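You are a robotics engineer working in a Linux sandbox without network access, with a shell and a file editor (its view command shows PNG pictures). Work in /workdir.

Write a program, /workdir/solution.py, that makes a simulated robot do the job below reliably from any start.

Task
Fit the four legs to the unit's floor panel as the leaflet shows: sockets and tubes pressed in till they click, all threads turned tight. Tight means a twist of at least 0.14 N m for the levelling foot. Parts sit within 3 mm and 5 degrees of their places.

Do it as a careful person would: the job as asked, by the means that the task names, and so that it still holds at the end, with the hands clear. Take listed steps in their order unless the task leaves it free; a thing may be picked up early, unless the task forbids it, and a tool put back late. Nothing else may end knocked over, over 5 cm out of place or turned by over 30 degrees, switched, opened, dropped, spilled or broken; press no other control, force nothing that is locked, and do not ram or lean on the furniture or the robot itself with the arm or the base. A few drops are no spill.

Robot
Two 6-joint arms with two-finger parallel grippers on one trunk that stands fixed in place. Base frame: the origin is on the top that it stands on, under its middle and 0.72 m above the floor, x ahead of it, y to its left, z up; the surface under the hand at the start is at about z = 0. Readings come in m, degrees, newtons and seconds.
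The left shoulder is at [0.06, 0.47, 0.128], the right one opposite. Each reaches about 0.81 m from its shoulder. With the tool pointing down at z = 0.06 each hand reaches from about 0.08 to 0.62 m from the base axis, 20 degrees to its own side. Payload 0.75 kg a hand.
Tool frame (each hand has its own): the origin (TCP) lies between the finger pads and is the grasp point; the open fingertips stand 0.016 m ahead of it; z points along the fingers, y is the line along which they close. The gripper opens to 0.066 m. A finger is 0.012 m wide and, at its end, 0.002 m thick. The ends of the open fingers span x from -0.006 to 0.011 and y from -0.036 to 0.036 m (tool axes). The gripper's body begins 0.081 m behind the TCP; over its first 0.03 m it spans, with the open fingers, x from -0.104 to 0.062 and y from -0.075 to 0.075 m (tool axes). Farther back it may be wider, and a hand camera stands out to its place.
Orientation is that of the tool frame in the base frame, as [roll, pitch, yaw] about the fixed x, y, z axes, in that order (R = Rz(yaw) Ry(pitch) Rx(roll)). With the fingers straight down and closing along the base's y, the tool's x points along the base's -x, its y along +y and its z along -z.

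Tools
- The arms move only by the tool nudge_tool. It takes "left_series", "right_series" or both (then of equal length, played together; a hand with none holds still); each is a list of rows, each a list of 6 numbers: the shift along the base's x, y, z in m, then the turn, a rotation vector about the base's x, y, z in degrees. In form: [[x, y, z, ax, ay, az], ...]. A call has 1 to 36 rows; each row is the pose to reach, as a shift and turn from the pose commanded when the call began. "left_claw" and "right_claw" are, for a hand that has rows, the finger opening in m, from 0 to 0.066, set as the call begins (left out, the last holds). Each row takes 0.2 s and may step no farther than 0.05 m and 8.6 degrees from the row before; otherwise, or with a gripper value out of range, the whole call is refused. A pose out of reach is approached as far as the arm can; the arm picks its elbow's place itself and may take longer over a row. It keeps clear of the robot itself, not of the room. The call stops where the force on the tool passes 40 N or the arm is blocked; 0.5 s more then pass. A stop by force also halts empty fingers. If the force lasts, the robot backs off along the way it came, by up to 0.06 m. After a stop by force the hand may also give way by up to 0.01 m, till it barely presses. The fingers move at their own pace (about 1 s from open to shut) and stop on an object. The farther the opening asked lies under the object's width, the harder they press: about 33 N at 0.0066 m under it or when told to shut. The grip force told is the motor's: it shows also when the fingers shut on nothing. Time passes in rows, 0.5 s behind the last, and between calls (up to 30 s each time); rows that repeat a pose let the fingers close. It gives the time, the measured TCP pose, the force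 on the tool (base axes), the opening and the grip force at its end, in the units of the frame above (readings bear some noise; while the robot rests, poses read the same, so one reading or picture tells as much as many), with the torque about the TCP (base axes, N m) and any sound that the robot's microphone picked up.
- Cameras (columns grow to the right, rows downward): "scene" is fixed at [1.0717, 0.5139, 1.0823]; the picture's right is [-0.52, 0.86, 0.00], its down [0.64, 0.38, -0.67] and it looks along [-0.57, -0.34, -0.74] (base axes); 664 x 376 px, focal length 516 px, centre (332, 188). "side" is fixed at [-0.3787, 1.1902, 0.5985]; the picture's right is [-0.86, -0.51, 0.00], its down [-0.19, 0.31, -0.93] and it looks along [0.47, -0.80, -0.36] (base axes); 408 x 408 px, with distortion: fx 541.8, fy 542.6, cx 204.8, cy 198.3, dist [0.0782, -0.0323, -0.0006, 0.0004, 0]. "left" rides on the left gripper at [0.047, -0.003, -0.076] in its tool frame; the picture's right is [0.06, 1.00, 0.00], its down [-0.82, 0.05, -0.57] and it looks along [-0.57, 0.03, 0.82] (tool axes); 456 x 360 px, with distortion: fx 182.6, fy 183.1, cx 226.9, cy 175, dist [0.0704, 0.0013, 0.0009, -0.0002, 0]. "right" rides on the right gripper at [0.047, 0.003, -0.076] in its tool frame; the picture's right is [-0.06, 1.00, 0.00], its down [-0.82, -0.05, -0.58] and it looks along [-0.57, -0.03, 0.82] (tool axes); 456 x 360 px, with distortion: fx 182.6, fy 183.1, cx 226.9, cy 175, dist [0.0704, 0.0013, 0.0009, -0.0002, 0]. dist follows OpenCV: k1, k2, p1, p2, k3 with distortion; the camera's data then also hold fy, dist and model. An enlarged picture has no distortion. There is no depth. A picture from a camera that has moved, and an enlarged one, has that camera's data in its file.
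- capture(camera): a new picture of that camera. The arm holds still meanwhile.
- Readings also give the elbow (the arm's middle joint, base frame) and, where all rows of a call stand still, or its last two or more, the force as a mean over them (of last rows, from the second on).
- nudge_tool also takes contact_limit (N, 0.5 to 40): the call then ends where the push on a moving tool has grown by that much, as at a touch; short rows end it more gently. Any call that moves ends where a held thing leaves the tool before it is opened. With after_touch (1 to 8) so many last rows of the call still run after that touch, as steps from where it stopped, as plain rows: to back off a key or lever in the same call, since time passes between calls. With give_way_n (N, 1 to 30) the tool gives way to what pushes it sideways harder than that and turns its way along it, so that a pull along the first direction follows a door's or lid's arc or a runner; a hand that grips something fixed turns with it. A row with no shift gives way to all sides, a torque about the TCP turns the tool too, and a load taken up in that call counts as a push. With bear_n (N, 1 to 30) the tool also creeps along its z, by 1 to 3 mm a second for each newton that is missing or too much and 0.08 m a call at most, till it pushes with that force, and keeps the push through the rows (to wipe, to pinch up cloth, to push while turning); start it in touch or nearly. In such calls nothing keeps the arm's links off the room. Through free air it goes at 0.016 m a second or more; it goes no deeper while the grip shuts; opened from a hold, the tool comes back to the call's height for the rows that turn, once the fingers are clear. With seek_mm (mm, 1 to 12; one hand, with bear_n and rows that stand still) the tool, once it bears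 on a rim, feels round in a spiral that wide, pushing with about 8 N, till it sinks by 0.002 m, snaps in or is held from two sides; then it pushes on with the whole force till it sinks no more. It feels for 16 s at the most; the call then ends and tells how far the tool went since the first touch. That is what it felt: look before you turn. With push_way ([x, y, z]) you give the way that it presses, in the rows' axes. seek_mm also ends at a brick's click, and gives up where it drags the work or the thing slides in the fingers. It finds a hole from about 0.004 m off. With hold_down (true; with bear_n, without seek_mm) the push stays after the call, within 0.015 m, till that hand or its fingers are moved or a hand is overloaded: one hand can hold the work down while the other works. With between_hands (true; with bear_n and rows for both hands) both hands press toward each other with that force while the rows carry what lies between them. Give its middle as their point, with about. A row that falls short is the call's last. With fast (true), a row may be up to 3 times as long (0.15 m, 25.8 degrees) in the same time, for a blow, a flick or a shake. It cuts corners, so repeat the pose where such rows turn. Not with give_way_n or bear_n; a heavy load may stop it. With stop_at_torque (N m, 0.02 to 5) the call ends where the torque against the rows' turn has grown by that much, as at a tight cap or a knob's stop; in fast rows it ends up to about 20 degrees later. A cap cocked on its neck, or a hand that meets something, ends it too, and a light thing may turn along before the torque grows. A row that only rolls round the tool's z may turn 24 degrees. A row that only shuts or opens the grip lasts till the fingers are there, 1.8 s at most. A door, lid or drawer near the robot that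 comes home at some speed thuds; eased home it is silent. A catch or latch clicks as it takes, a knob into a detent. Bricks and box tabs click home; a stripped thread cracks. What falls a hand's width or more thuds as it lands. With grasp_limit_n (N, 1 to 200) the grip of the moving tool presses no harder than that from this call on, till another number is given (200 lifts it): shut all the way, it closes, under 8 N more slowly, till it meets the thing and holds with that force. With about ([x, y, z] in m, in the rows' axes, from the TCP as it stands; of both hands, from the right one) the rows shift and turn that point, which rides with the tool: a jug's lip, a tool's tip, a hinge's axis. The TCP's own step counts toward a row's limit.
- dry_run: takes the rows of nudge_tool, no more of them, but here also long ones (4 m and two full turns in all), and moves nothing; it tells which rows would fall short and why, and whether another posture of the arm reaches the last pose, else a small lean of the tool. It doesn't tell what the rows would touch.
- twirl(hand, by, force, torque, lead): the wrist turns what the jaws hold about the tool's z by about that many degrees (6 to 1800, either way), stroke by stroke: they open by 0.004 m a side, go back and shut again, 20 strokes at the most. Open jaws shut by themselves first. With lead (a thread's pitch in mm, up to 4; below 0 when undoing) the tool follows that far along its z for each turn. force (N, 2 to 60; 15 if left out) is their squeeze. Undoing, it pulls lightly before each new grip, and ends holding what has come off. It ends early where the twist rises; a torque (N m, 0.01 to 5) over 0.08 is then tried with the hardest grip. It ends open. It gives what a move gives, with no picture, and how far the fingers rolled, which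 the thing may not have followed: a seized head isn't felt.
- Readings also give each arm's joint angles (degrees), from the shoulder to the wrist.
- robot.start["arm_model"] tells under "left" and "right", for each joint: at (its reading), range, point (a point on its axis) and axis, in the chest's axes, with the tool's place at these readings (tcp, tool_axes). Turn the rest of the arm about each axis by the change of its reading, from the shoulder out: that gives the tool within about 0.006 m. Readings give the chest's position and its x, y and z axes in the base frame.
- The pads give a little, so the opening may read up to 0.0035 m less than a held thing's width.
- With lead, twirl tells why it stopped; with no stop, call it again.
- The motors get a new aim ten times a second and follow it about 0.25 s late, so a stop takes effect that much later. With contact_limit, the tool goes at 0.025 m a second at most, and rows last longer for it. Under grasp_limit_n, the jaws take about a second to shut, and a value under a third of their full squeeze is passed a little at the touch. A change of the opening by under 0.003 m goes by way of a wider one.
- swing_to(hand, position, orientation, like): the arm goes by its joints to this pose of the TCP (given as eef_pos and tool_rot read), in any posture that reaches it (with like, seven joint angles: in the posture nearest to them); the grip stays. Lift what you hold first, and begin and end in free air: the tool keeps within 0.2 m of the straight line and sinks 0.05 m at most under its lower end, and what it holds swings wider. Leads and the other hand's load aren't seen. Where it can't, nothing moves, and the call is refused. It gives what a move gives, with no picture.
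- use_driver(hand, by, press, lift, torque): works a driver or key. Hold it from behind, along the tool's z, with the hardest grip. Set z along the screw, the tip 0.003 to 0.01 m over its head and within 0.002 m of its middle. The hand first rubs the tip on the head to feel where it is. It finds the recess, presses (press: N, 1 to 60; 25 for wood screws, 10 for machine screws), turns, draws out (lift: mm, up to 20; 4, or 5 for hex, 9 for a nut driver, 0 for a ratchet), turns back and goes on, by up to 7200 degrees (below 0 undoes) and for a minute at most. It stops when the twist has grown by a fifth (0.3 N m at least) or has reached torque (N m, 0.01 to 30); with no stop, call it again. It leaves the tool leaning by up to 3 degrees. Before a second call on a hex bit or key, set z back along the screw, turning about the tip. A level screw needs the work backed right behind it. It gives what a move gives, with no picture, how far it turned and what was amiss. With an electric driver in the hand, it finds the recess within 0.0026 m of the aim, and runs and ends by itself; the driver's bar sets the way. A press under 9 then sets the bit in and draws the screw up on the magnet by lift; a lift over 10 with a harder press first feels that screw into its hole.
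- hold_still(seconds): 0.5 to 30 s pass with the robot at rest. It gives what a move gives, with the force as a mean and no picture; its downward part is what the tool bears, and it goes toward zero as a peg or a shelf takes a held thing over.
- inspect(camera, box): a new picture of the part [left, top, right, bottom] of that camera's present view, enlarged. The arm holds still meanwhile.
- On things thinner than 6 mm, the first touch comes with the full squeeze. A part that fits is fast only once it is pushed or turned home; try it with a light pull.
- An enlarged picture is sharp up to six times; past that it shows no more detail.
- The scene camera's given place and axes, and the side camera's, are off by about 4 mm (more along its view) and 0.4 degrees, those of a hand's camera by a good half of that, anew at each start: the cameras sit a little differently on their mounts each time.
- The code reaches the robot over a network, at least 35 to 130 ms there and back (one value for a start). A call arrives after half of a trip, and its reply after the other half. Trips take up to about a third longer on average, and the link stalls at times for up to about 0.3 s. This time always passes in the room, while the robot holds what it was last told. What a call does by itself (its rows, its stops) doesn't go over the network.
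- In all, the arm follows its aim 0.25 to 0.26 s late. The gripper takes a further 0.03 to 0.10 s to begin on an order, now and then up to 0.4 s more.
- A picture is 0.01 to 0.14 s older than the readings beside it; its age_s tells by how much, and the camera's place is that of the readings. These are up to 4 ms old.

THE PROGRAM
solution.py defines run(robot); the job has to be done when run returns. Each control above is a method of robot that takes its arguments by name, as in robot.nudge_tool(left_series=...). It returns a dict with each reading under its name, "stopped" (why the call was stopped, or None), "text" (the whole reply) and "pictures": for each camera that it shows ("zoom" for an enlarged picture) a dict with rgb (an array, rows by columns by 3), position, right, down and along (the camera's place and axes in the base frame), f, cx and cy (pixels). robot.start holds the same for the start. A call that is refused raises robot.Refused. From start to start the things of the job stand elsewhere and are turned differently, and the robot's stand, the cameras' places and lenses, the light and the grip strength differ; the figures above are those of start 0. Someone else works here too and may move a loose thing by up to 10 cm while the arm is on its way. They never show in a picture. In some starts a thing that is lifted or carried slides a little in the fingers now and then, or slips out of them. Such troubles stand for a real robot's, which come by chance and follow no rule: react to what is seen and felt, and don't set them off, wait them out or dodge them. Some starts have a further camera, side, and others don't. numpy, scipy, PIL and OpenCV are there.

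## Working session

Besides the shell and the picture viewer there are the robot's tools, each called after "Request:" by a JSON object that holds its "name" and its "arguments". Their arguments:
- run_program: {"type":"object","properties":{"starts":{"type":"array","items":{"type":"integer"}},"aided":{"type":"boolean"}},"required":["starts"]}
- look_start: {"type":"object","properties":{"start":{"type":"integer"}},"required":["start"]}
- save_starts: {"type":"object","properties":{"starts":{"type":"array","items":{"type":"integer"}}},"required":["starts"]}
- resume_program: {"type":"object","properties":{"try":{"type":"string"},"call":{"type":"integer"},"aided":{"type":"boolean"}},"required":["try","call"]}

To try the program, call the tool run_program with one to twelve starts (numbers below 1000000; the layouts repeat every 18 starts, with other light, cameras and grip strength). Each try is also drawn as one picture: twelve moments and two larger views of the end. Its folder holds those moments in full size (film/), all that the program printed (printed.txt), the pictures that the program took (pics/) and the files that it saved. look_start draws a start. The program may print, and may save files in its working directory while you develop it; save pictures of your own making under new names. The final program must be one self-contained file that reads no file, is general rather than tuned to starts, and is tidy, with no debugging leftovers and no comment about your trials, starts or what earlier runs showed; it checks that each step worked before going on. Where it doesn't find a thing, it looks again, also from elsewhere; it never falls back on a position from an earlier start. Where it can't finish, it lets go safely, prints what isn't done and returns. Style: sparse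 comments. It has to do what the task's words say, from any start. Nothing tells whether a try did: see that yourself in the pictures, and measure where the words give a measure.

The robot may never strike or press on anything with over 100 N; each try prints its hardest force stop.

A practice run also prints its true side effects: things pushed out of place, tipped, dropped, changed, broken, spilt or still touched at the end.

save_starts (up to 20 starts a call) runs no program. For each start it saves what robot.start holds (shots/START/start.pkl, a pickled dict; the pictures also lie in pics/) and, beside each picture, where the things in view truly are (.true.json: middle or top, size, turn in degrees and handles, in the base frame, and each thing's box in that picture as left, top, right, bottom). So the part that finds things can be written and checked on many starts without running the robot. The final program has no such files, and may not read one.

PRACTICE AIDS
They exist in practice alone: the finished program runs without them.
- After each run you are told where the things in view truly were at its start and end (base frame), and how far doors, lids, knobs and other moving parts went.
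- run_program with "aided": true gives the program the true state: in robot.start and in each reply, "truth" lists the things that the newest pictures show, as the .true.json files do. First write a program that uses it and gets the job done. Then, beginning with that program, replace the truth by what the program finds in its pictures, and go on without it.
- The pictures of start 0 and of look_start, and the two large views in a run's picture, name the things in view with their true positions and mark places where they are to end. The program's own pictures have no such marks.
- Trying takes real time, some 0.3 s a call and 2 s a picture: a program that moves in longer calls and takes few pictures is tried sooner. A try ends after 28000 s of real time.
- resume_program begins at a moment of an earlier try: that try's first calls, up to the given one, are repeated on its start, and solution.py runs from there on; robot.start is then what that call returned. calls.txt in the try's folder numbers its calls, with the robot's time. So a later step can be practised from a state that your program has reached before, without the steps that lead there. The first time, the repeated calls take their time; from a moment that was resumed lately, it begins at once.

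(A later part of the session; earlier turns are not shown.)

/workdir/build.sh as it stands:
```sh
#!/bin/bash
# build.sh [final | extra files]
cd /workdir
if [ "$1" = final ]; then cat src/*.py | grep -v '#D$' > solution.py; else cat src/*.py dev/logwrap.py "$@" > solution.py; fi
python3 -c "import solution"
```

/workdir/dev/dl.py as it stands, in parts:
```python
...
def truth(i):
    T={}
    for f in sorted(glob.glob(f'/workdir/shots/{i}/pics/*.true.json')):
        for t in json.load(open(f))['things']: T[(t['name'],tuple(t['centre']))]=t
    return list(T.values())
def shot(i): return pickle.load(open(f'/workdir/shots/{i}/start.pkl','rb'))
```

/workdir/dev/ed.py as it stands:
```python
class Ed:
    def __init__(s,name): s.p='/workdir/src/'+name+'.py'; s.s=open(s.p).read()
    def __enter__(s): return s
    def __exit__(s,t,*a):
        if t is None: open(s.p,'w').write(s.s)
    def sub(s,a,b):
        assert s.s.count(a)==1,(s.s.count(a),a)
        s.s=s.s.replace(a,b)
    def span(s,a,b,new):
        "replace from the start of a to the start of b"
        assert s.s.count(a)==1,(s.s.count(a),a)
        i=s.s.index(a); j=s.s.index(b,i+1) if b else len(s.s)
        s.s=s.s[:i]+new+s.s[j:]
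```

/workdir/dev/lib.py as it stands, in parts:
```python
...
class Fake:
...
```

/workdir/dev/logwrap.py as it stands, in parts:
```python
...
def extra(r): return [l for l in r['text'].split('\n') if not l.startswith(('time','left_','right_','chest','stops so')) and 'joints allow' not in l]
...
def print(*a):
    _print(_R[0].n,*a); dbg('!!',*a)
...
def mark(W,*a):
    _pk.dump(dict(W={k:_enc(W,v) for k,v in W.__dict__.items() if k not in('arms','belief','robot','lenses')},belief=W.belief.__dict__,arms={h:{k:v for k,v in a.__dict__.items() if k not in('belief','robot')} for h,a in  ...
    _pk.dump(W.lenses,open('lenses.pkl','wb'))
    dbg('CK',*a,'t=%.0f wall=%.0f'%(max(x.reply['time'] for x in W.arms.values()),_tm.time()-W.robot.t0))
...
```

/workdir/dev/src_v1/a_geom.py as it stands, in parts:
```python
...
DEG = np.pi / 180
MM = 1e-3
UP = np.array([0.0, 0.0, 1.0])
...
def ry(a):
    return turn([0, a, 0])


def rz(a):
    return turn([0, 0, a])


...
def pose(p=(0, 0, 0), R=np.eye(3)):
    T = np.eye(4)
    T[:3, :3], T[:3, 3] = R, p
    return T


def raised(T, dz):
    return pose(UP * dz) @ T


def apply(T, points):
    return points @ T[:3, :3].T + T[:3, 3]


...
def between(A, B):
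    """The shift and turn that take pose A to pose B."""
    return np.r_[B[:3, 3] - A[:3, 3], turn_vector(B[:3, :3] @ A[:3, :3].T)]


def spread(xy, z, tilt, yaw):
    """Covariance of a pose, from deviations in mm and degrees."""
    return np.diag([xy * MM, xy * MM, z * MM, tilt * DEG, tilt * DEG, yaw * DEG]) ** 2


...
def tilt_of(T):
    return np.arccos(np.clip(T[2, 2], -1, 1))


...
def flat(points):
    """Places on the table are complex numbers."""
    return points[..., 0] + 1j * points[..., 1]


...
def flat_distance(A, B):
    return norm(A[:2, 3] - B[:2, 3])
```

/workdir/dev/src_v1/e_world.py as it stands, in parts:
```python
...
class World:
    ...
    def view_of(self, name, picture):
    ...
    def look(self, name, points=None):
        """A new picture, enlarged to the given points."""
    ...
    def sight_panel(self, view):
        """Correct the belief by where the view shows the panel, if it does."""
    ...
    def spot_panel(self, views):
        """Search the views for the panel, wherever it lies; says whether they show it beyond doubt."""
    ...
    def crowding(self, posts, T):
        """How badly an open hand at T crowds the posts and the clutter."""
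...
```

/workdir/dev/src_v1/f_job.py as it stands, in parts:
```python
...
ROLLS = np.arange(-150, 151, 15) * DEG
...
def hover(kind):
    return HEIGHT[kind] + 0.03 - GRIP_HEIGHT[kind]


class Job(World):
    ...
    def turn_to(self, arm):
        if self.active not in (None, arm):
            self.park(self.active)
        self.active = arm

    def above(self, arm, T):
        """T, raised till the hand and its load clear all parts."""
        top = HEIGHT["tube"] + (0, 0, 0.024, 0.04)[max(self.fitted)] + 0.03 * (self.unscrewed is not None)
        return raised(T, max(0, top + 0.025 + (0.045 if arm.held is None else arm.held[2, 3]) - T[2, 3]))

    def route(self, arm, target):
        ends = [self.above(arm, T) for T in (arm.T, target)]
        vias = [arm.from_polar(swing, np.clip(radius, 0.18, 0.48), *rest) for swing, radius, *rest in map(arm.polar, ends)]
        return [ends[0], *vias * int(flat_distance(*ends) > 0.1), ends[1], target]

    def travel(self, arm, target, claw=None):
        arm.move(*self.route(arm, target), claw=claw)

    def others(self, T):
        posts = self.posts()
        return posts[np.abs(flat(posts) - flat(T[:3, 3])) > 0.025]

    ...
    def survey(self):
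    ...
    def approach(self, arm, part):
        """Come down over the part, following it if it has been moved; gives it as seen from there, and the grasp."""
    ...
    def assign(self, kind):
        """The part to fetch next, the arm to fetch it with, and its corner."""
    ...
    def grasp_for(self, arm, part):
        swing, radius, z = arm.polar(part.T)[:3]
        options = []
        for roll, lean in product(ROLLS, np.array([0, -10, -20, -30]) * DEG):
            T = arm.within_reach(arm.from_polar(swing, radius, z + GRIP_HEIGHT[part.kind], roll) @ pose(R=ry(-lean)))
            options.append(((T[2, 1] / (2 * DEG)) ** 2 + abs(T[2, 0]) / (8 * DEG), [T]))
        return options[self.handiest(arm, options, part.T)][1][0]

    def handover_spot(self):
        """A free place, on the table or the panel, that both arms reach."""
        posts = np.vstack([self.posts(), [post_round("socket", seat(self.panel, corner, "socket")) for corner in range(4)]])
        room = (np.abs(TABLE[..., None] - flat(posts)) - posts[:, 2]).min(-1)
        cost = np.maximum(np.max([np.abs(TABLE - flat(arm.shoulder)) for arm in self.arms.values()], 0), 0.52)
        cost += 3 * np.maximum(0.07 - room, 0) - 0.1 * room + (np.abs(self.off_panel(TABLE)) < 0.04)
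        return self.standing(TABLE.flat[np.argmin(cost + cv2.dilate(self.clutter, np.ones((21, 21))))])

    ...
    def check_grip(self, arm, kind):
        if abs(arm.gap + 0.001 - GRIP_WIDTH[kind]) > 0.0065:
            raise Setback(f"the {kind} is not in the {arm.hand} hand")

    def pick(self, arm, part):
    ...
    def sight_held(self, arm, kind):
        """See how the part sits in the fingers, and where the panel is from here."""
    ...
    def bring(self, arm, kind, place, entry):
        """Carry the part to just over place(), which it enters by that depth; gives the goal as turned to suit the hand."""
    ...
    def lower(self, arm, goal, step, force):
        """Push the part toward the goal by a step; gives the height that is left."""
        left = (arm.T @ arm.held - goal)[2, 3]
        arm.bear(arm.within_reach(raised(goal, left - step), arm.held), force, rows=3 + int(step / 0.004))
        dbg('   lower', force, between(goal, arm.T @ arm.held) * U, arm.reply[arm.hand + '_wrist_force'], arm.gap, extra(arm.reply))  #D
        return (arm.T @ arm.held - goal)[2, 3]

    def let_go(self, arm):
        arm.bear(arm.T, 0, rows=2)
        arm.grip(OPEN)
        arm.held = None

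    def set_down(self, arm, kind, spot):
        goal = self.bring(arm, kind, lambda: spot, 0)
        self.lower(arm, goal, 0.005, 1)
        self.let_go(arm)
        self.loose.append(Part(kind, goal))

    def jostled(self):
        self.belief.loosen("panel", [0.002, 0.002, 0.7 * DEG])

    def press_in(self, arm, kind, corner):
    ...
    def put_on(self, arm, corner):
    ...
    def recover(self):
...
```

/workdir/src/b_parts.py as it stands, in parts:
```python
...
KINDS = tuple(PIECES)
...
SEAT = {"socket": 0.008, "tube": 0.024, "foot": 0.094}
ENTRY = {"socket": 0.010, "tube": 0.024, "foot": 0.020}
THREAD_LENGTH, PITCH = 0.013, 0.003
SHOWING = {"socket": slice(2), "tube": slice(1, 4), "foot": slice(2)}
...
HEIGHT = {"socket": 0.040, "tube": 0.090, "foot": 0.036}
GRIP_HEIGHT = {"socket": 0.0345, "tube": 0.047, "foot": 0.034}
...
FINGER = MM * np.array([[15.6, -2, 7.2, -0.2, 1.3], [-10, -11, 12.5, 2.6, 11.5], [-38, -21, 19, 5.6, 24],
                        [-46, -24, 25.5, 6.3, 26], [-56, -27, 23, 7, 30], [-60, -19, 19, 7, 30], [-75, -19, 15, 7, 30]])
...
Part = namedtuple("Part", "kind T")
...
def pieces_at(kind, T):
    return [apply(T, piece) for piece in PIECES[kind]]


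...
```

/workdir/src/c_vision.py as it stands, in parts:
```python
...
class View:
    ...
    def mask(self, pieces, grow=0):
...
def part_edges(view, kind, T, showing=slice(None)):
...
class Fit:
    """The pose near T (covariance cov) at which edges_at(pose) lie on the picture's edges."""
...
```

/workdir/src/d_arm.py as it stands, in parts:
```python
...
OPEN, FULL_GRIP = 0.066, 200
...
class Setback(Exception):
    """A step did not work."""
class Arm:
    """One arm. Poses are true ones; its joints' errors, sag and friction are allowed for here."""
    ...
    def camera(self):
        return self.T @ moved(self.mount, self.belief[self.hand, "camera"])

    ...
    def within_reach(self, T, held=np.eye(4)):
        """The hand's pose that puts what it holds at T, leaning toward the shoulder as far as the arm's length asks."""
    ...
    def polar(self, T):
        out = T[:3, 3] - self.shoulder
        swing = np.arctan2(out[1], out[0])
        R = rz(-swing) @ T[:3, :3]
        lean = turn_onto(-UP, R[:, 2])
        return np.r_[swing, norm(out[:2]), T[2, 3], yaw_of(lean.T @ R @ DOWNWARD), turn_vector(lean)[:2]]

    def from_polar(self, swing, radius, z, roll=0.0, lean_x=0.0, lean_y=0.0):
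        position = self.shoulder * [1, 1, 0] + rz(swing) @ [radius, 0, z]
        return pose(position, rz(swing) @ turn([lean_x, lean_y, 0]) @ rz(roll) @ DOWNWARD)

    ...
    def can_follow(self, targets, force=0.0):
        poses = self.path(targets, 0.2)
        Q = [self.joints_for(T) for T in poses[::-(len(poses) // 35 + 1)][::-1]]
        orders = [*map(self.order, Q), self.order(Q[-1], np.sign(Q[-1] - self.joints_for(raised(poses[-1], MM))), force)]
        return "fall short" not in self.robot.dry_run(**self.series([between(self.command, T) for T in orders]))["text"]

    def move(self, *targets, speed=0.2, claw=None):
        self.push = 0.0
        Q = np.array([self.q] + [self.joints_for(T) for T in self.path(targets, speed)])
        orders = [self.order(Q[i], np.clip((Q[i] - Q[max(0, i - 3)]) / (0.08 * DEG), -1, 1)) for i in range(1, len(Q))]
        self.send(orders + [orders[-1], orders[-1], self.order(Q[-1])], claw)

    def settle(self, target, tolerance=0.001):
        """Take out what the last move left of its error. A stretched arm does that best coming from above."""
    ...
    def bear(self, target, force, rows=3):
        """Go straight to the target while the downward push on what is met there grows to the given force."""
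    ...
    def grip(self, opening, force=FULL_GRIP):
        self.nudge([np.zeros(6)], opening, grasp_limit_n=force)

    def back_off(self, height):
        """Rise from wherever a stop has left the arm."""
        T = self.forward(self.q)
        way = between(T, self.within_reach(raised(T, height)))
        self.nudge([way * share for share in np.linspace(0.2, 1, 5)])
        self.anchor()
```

View /tmp/f.png

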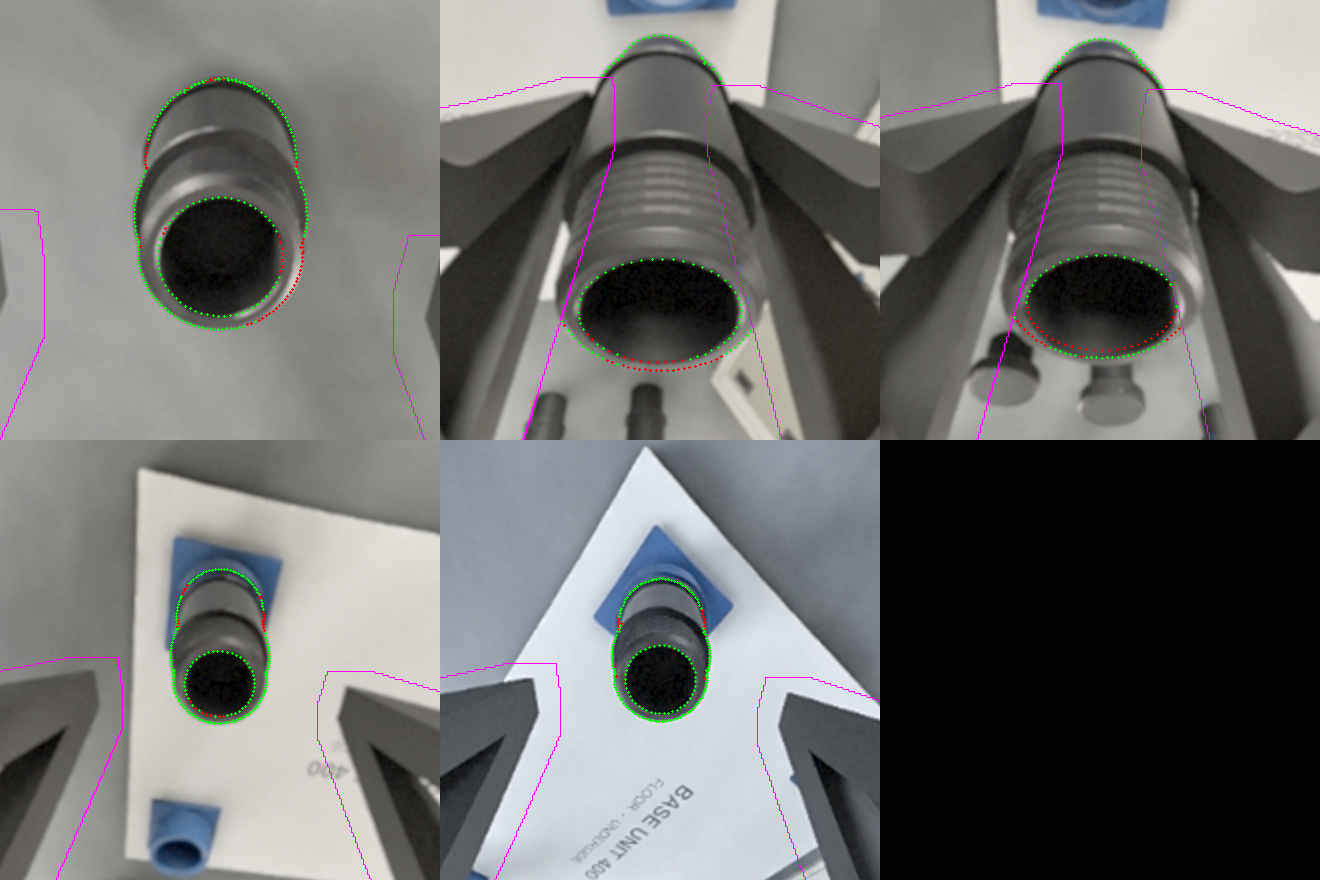

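```bash
cd /workdir/dev; python3 - <<'E'
from ed import Ed
with Ed('f_job') as e:
    e.sub('''        self.active = self.unscrewed = None
''','''        self.active = self.fitter = self.corner = None
        self.placed, self.surveys = False, 0

    @property
    def kind(self):
        return KINDS[min(self.fitted)]

    def seat(self):
        return seat(self.panel, self.corner, self.kind)
''')
    e.sub('0.03 * (self.unscrewed is not None)','0.03 * self.placed')
    e.span('    def others(','    # Finding things','''    def awkwardness(self, arm, hands, T):
        """A cost for poses of the hand that works at T."""
        posts = self.posts()
        posts = posts[np.abs(flat(posts) - flat(T[:3, 3])) > 0.025]
        roll = abs(arm.polar(hands[0])[3])
        return max(self.crowding(posts, hand) for hand in hands) + 0.1 * roll ** 2 + 100 * (roll > 160 * DEG)

    def handiest(self, arm, options, force=0.0):
        """Of options (a cost, the hand's poses and a label), the cheapest that the arm can follow and push at."""
        for rank, (cost, hands, label) in enumerate(sorted(options, key=lambda option: option[0])[:50]):
            if arm.can_follow(self.route(arm, hands[0]) + hands[1:], force):
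                dbg('   option', rank, 'cost %.2f' % cost, 'polar', arm.polar(hands[-1]) * [1 / DEG, 1, 1, 1 / DEG, 1 / DEG, 1 / DEG])  #D
                return hands[0], label
        if force:
            return self.handiest(arm, options)
        raise Setback(f"the {arm.hand} arm can't reach the place")

''')
    e.sub('def approach(self, arm, part):','def approach(self, arm, part, goal):')
    e.sub('grasp = self.grasp_for(arm, part)','grasp = self.grasp_for(arm, part, goal)')
    e.sub("if fit.support > 0.6:","if fit.support > CLEAR[kind]:")
    e.sub('''CUBE =''','''CLEAR = {"socket": 0.7, "tube": 0.55, "foot": 0.45}
CUBE =''')
    e.span('    def grasp_for(','    def handover_spot(','''    def grasp_for(self, arm, part, goal=None):
        """Where to hold the part. A socket is held so that it can be pressed in at the goal as well."""
        swing, radius, z = arm.polar(part.T)[:3]
        options, pressed = [], part.kind == "socket" and goal is not None
        for roll, lean in product(ROLLS, np.array([0, -10, -20, -30, 10, 20]) * DEG):
            T = arm.within_reach(arm.from_polar(swing, radius, z + GRIP_HEIGHT[part.kind], roll) @ pose(R=ry(-lean)))
            cost, hands = (T[2, 1] / (2 * DEG)) ** 2 + abs(T[2, 0]) / (8 * DEG) + self.awkwardness(arm, [T], part.T), [T]
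            if pressed:
                ends = [goal @ pose(R=rz(quarter * np.pi / 2)) @ inv(part.T) @ T for quarter in range(4)]
                end = arm.within_reach(min(ends, key=lambda end: abs(arm.polar(end)[3])))
                cost, hands = cost + 0.1 * arm.polar(end)[3] ** 2, [T, *self.route(arm, end, T)]
            options.append((cost, hands, None))
        return self.handiest(arm, options, HARD_PUSH * pressed)[0]

''')
    e.sub('''    def route(self, arm, target):
        ends = [self.above(arm, T) for T in (arm.T, target)]''','''    def route(self, arm, target, start=None):
        ends = [self.above(arm, T) for T in (arm.T if start is None else start, target)]''')
    e.sub('ROLLS = ','HARD_PUSH = 32\nROLLS = ')
    e.sub('self.approach(arm, part)','self.approach(arm, part, self.seat() if arm is self.fitter else None)')
    e.sub('''            if fit.support > 0.7:
                break
        if fit.support < 0.5:''','''            if fit.support > CLEAR[kind] + 0.1:
                break
        if fit.support < CLEAR[kind]:''')
    e.span('        options, turns = [], [pose','        if not self.sight_held(arm','''        options = []
        for yaw in range(0, 360, 90 if kind == "socket" else 15):
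            T = pose(R=rz(yaw * DEG))
            over, down = (arm.within_reach(raised(place() @ T, dz), arm.held) for dz in (entry + 0.014, 0))
            beside = arm.within_reach(pose(-0.04 * over[:3, 0] * [1, 1, 0]) @ raised(place() @ T, entry + 0.014), arm.held)
            cost = tilt_of(down @ arm.held) / DEG + tilt_of(beside @ arm.held) / (10 * DEG)
            options.append((cost + self.awkwardness(arm, [beside, over, down], place()), [beside, over, down], T))
        beside, turned = self.handiest(arm, options, HARD_PUSH * (entry > 0))
        aimed_at = place()
        self.travel(arm, beside)
''')
    e.sub('goal = place() @ turns[choice]','goal = place() @ turned')
    e.span('    def press_in(','    def recover(','''    def put_on(self, arm):
        """Lower the held part into its place, as far as it goes under a light push."""
        kind = self.kind
        goal = self.bring(arm, kind, self.seat, ENTRY[kind])
        self.jostled()
        arm.clicks = 0
        for step, force in ((0.011, 1), (0.003, 4)) if kind == "foot" else ((0.009, 5), (0.004, 10)):
            left = self.lower(arm, goal, step, force)
            if left < ENTRY[kind] - (0.005 if kind == "foot" else 0.003):
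                self.placed = True
                return goal
        arm.bear(arm.T, 0)
        raise Setback(f"a {kind} does not go into its place")

    def sight_on_leg(self, arm, rise):
        """Where the newest part of a leg is, which is expected that much over its seat."""
        kind, view = self.kind, self.look(arm.hand)
        fingers = view.covered
        view.covered = fingers | view.mask(pieces_at(kind, raised(self.seat(), rise)), 12)
        sure = self.sight_panel(view).good
        view.covered, view.T = fingers, arm.camera()
        fit = Fit(view, lambda T: part_edges(view, kind, T, SHOWING[kind]), raised(self.seat(), rise),
                  spread(1 if sure else 4, 4, 1, 1))
        dbg('   on leg', sure, between(self.seat(), fit.T) * U, fit.found, '%.2f' % fit.support)  #D
        if fit.support < CLEAR[kind]:
            raise Setback(f"a {kind} is not on its leg")
        return fit.T

    def press_home(self, arm, goal):
        """Press the part in till it clicks. Without a goal, it has been let go before it was home."""
        kind, again = self.kind, goal is None
        if again:
            grasp = self.grasp_for(arm, Part(kind, self.seat()), self.seat())
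            self.travel(arm, raised(grasp, hover(kind)), OPEN)
            T = self.sight_on_leg(arm, 0.004)
            arm.move(pose((T - self.seat())[:3, 3]) @ grasp, speed=0.08)
            arm.settle(pose((T - self.seat())[:3, 3]) @ grasp)
            arm.grip(0)
            self.check_grip(arm, kind)
            goal, arm.held = self.seat(), inv(arm.T) @ raised(self.seat(), T[2, 3] - SEAT[kind])
        left = (arm.T @ arm.held - goal)[2, 3]
        if left > 0.008:
            left = self.lower(arm, goal, left - 0.004, 6)
        for force in (14, 20, 26, HARD_PUSH):
            if again or not arm.clicks:
                left = self.lower(arm, goal, np.clip(left, 0.001, 0.004), force)
        self.lower(arm, goal, 0.001, 14)
        self.let_go(arm)
        arm.move(raised(arm.T, hover(kind)))
        if self.sight_on_leg(arm, 0)[2, 3] > SEAT[kind] + 0.0025 or not (arm.clicks or again):
            raise Setback(f"a {kind} did not click home")

    def stroke_range(self, arm):
        """The widest range of rolls through which the hand can turn at the foot."""
        swing, radius, z = arm.polar(self.seat())[:3]
        for half in ROLLS[ROLLS > 20 * DEG][::-2]:
            hands = [arm.from_polar(swing, radius - 0.005, z + GRIP_HEIGHT["foot"], roll) for roll in (half, -half)]
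            if arm.can_follow(hands):
                return half
        raise Setback("there is no room to turn a foot")

    def screw_tight(self, arm):
        half = self.stroke_range(arm)
        rise, home, idle, roll = THREAD_LENGTH, False, 0, half

        def hand_at(foot, dz=0.0):
            swing, radius, z = arm.polar(foot @ pose(UP * GRIP_HEIGHT["foot"]))[:3]
            return arm.within_reach(arm.from_polar(swing, radius, z + dz, roll))

        start = hand_at(self.seat(), rise + 0.005)
        arm.move(*(self.route(arm, start) if flat_distance(arm.T, start) > 0.004 else [start]))
        for _ in range(6 + int(6 * np.pi / half)):
            foot = self.sight_on_leg(arm, rise)
            rise = foot[2, 3] - SEAT["foot"]
            home = home and rise < 0.005
            roll = max(arm.polar(arm.T)[3], 24 * DEG - half) if home else half
            arm.move(hand_at(foot), speed=0.06)
            arm.settle(hand_at(foot))
            arm.grip(0, 14 + 4 * idle + 8 * home)
            self.check_grip(arm, "foot")
            self.jostled()
            gripped = arm.T  #D
            arm.bear(arm.T, 4, rows=1)
            before = arm.q[5]
            if home:
                free = arm.roll(24 * DEG, DEG, stop_at_torque=0.35)
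            else:
                free = arm.roll(2 * half, 15 * DEG, PITCH, stop_at_torque=0.15)
            turned = arm.q[5] - before
            dbg('   stroke %.0f' % (turned / DEG), free, between(hand_at(foot), gripped)[:3] * 1e3, between(hand_at(foot), arm.T)[:3] * 1e3, arm.reply[arm.hand + '_wrist_force'], arm.reply[arm.hand + '_ft_torque'][2], arm.gap, [x[30:50] for x in extra(arm.reply)])  #D
            tight = not free and "torque" in (arm.reply["stopped"] or "")
            if free:
                self.let_go(arm)
                arm.roll(-turned, 20 * DEG)
            else:
                arm.grip(OPEN)
                arm.back_off(0.025)
            if home and tight:
                return foot
            home, idle = tight, idle + (free and rise < 0.001)
            rise = max(0, rise - PITCH * turned / (2 * np.pi))
        raise Setback("a foot does not get tight")

    def press_leg(self, arm, foot):
        """Turning can work the socket up a little, so press the leg down with the fingertips till it stands straight."""
        for _ in range(3):
            top = apply(foot, UP * HEIGHT["foot"])
            lean = (top - self.seat()[:3, 3]) * [1, 1, 0]
            tips = pose(top + UP * FINGER[0, 0] - 2 * lean / max(1, norm(lean) / 0.005))
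            hand = arm.within_reach(arm.from_polar(*arm.polar(tips)[:3]) @ pose([-FINGER[0, 1:3].mean(), 0, 0]))
            arm.move(raised(arm.T, hand[2, 3] + 0.016 - arm.T[2, 3]), raised(hand, 0.016))
            arm.grip(0.006)
            arm.move(raised(hand, 0.004), speed=0.06)
            arm.bear(raised(hand, -MM), 8)
            for force in (18, 28, 14, 0):
                arm.bear(arm.T, force, rows=2)
                dbg('   press', force, between(hand, arm.T)[:3] * 1e3, arm.reply[arm.hand + '_wrist_force'], arm.gap, extra(arm.reply))  #D
            arm.move(raised(hand, 0.016), speed=0.06)
            arm.grip(OPEN)
            self.jostled()
            foot = self.sight_on_leg(arm, 0)
            error = apply(foot - self.seat(), UP * HEIGHT["foot"])
            if norm(error[:2]) < 0.0028 and error[2] < 0.002:
                return
        if norm(error) > 0.005:
            raise Setback("a leg does not stand straight")

    def fetch(self):
        if not any(part.kind == self.kind for part in self.loose):
            self.survey()
        if not any(part.kind == self.kind for part in self.loose):
            raise Setback(f"no {self.kind} was found")
        part, fetcher, self.corner, self.fitter = self.assign(self.kind)
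        mark(self, self.kind, part.T[:2, 3], fetcher.hand, self.corner, self.fitter.hand)  #D
        self.pick(fetcher, part)

    def advance(self):
        """Fit the next part, going on from whatever has been done toward it."""
        goal = None
        if not self.placed:
            if self.active is None or self.active.held is None:
                self.fetch()
            if self.active is not self.fitter:
                return self.set_down(self.active, self.kind, self.handover_spot())
            goal = self.put_on(self.fitter)
        self.turn_to(self.fitter)
        if self.kind == "foot":
            self.let_go(self.fitter)
            self.press_leg(self.fitter, self.screw_tight(self.fitter))
        else:
            self.press_home(self.fitter, goal)
        self.fitted[self.corner] += 1
        self.placed = False

''')
    e.sub('if arm.held is not None and arm.gap < 0.01:','if arm.held is not None and (arm.gap < 0.01 or self.placed):')
    e.sub('setbacks < 4','setbacks < 8')
with Ed('b_parts') as e:
    e.sub('"socket": 0.0345','"socket": 0.035')
E
cd ..; ./build.sh; cd dev; cat > tm.py <<'E'
from lib import *
import time
W=Job(Fake(shot(4))); W.spot_panel([W.view_of(*c) for c in W.lenses.items()])
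W.loose=[Part(k,pose([*t['centre'][:2],0])) for t in truth(4) for k in KINDS if k in t['name']]
dbg=print
Arm.can_follow=lambda s,t,f=0:True
W.corner=0; t=time.time(); W.grasp_for(W.arms['left'],[p for p in W.loose if p.kind=='socket' and p.T[1,3]>0][0],W.seat()); print(time.time()-t)
E
python3 tm.py
```

```text
Traceback (most recent call last):
  File "/workdir/dev/tm.py", line 7, in <module>
    W.corner=0; t=time.time(); W.grasp_for(W.arms['left'],[p for p in W.loose if p.kind=='socket' and p.T[1,3]>0][0],W.seat()); print(time.time()-t)
                               ~~~~~~~~~~~^^^^^^^^^^^^^^^^^^^^^^^^^^^^^^^^^^^^^^^^^^^^^^^^^^^^^^^^^^^^^^^^^^^^^^^^^^^^^^^^^^^^
  File "<string>", line 1040, in grasp_for
  File "<string>", line 923, in handiest
NameError: name 'dbg' is not defined
```

```bash
cd /workdir/dev; echo "dbg=print" >> lib.py; python3 tm.py
```

```text
   option 0 cost 0.01 polar [-29.116   0.385   0.043  13.627   0.      0.   ]
0.21849989891052246
```

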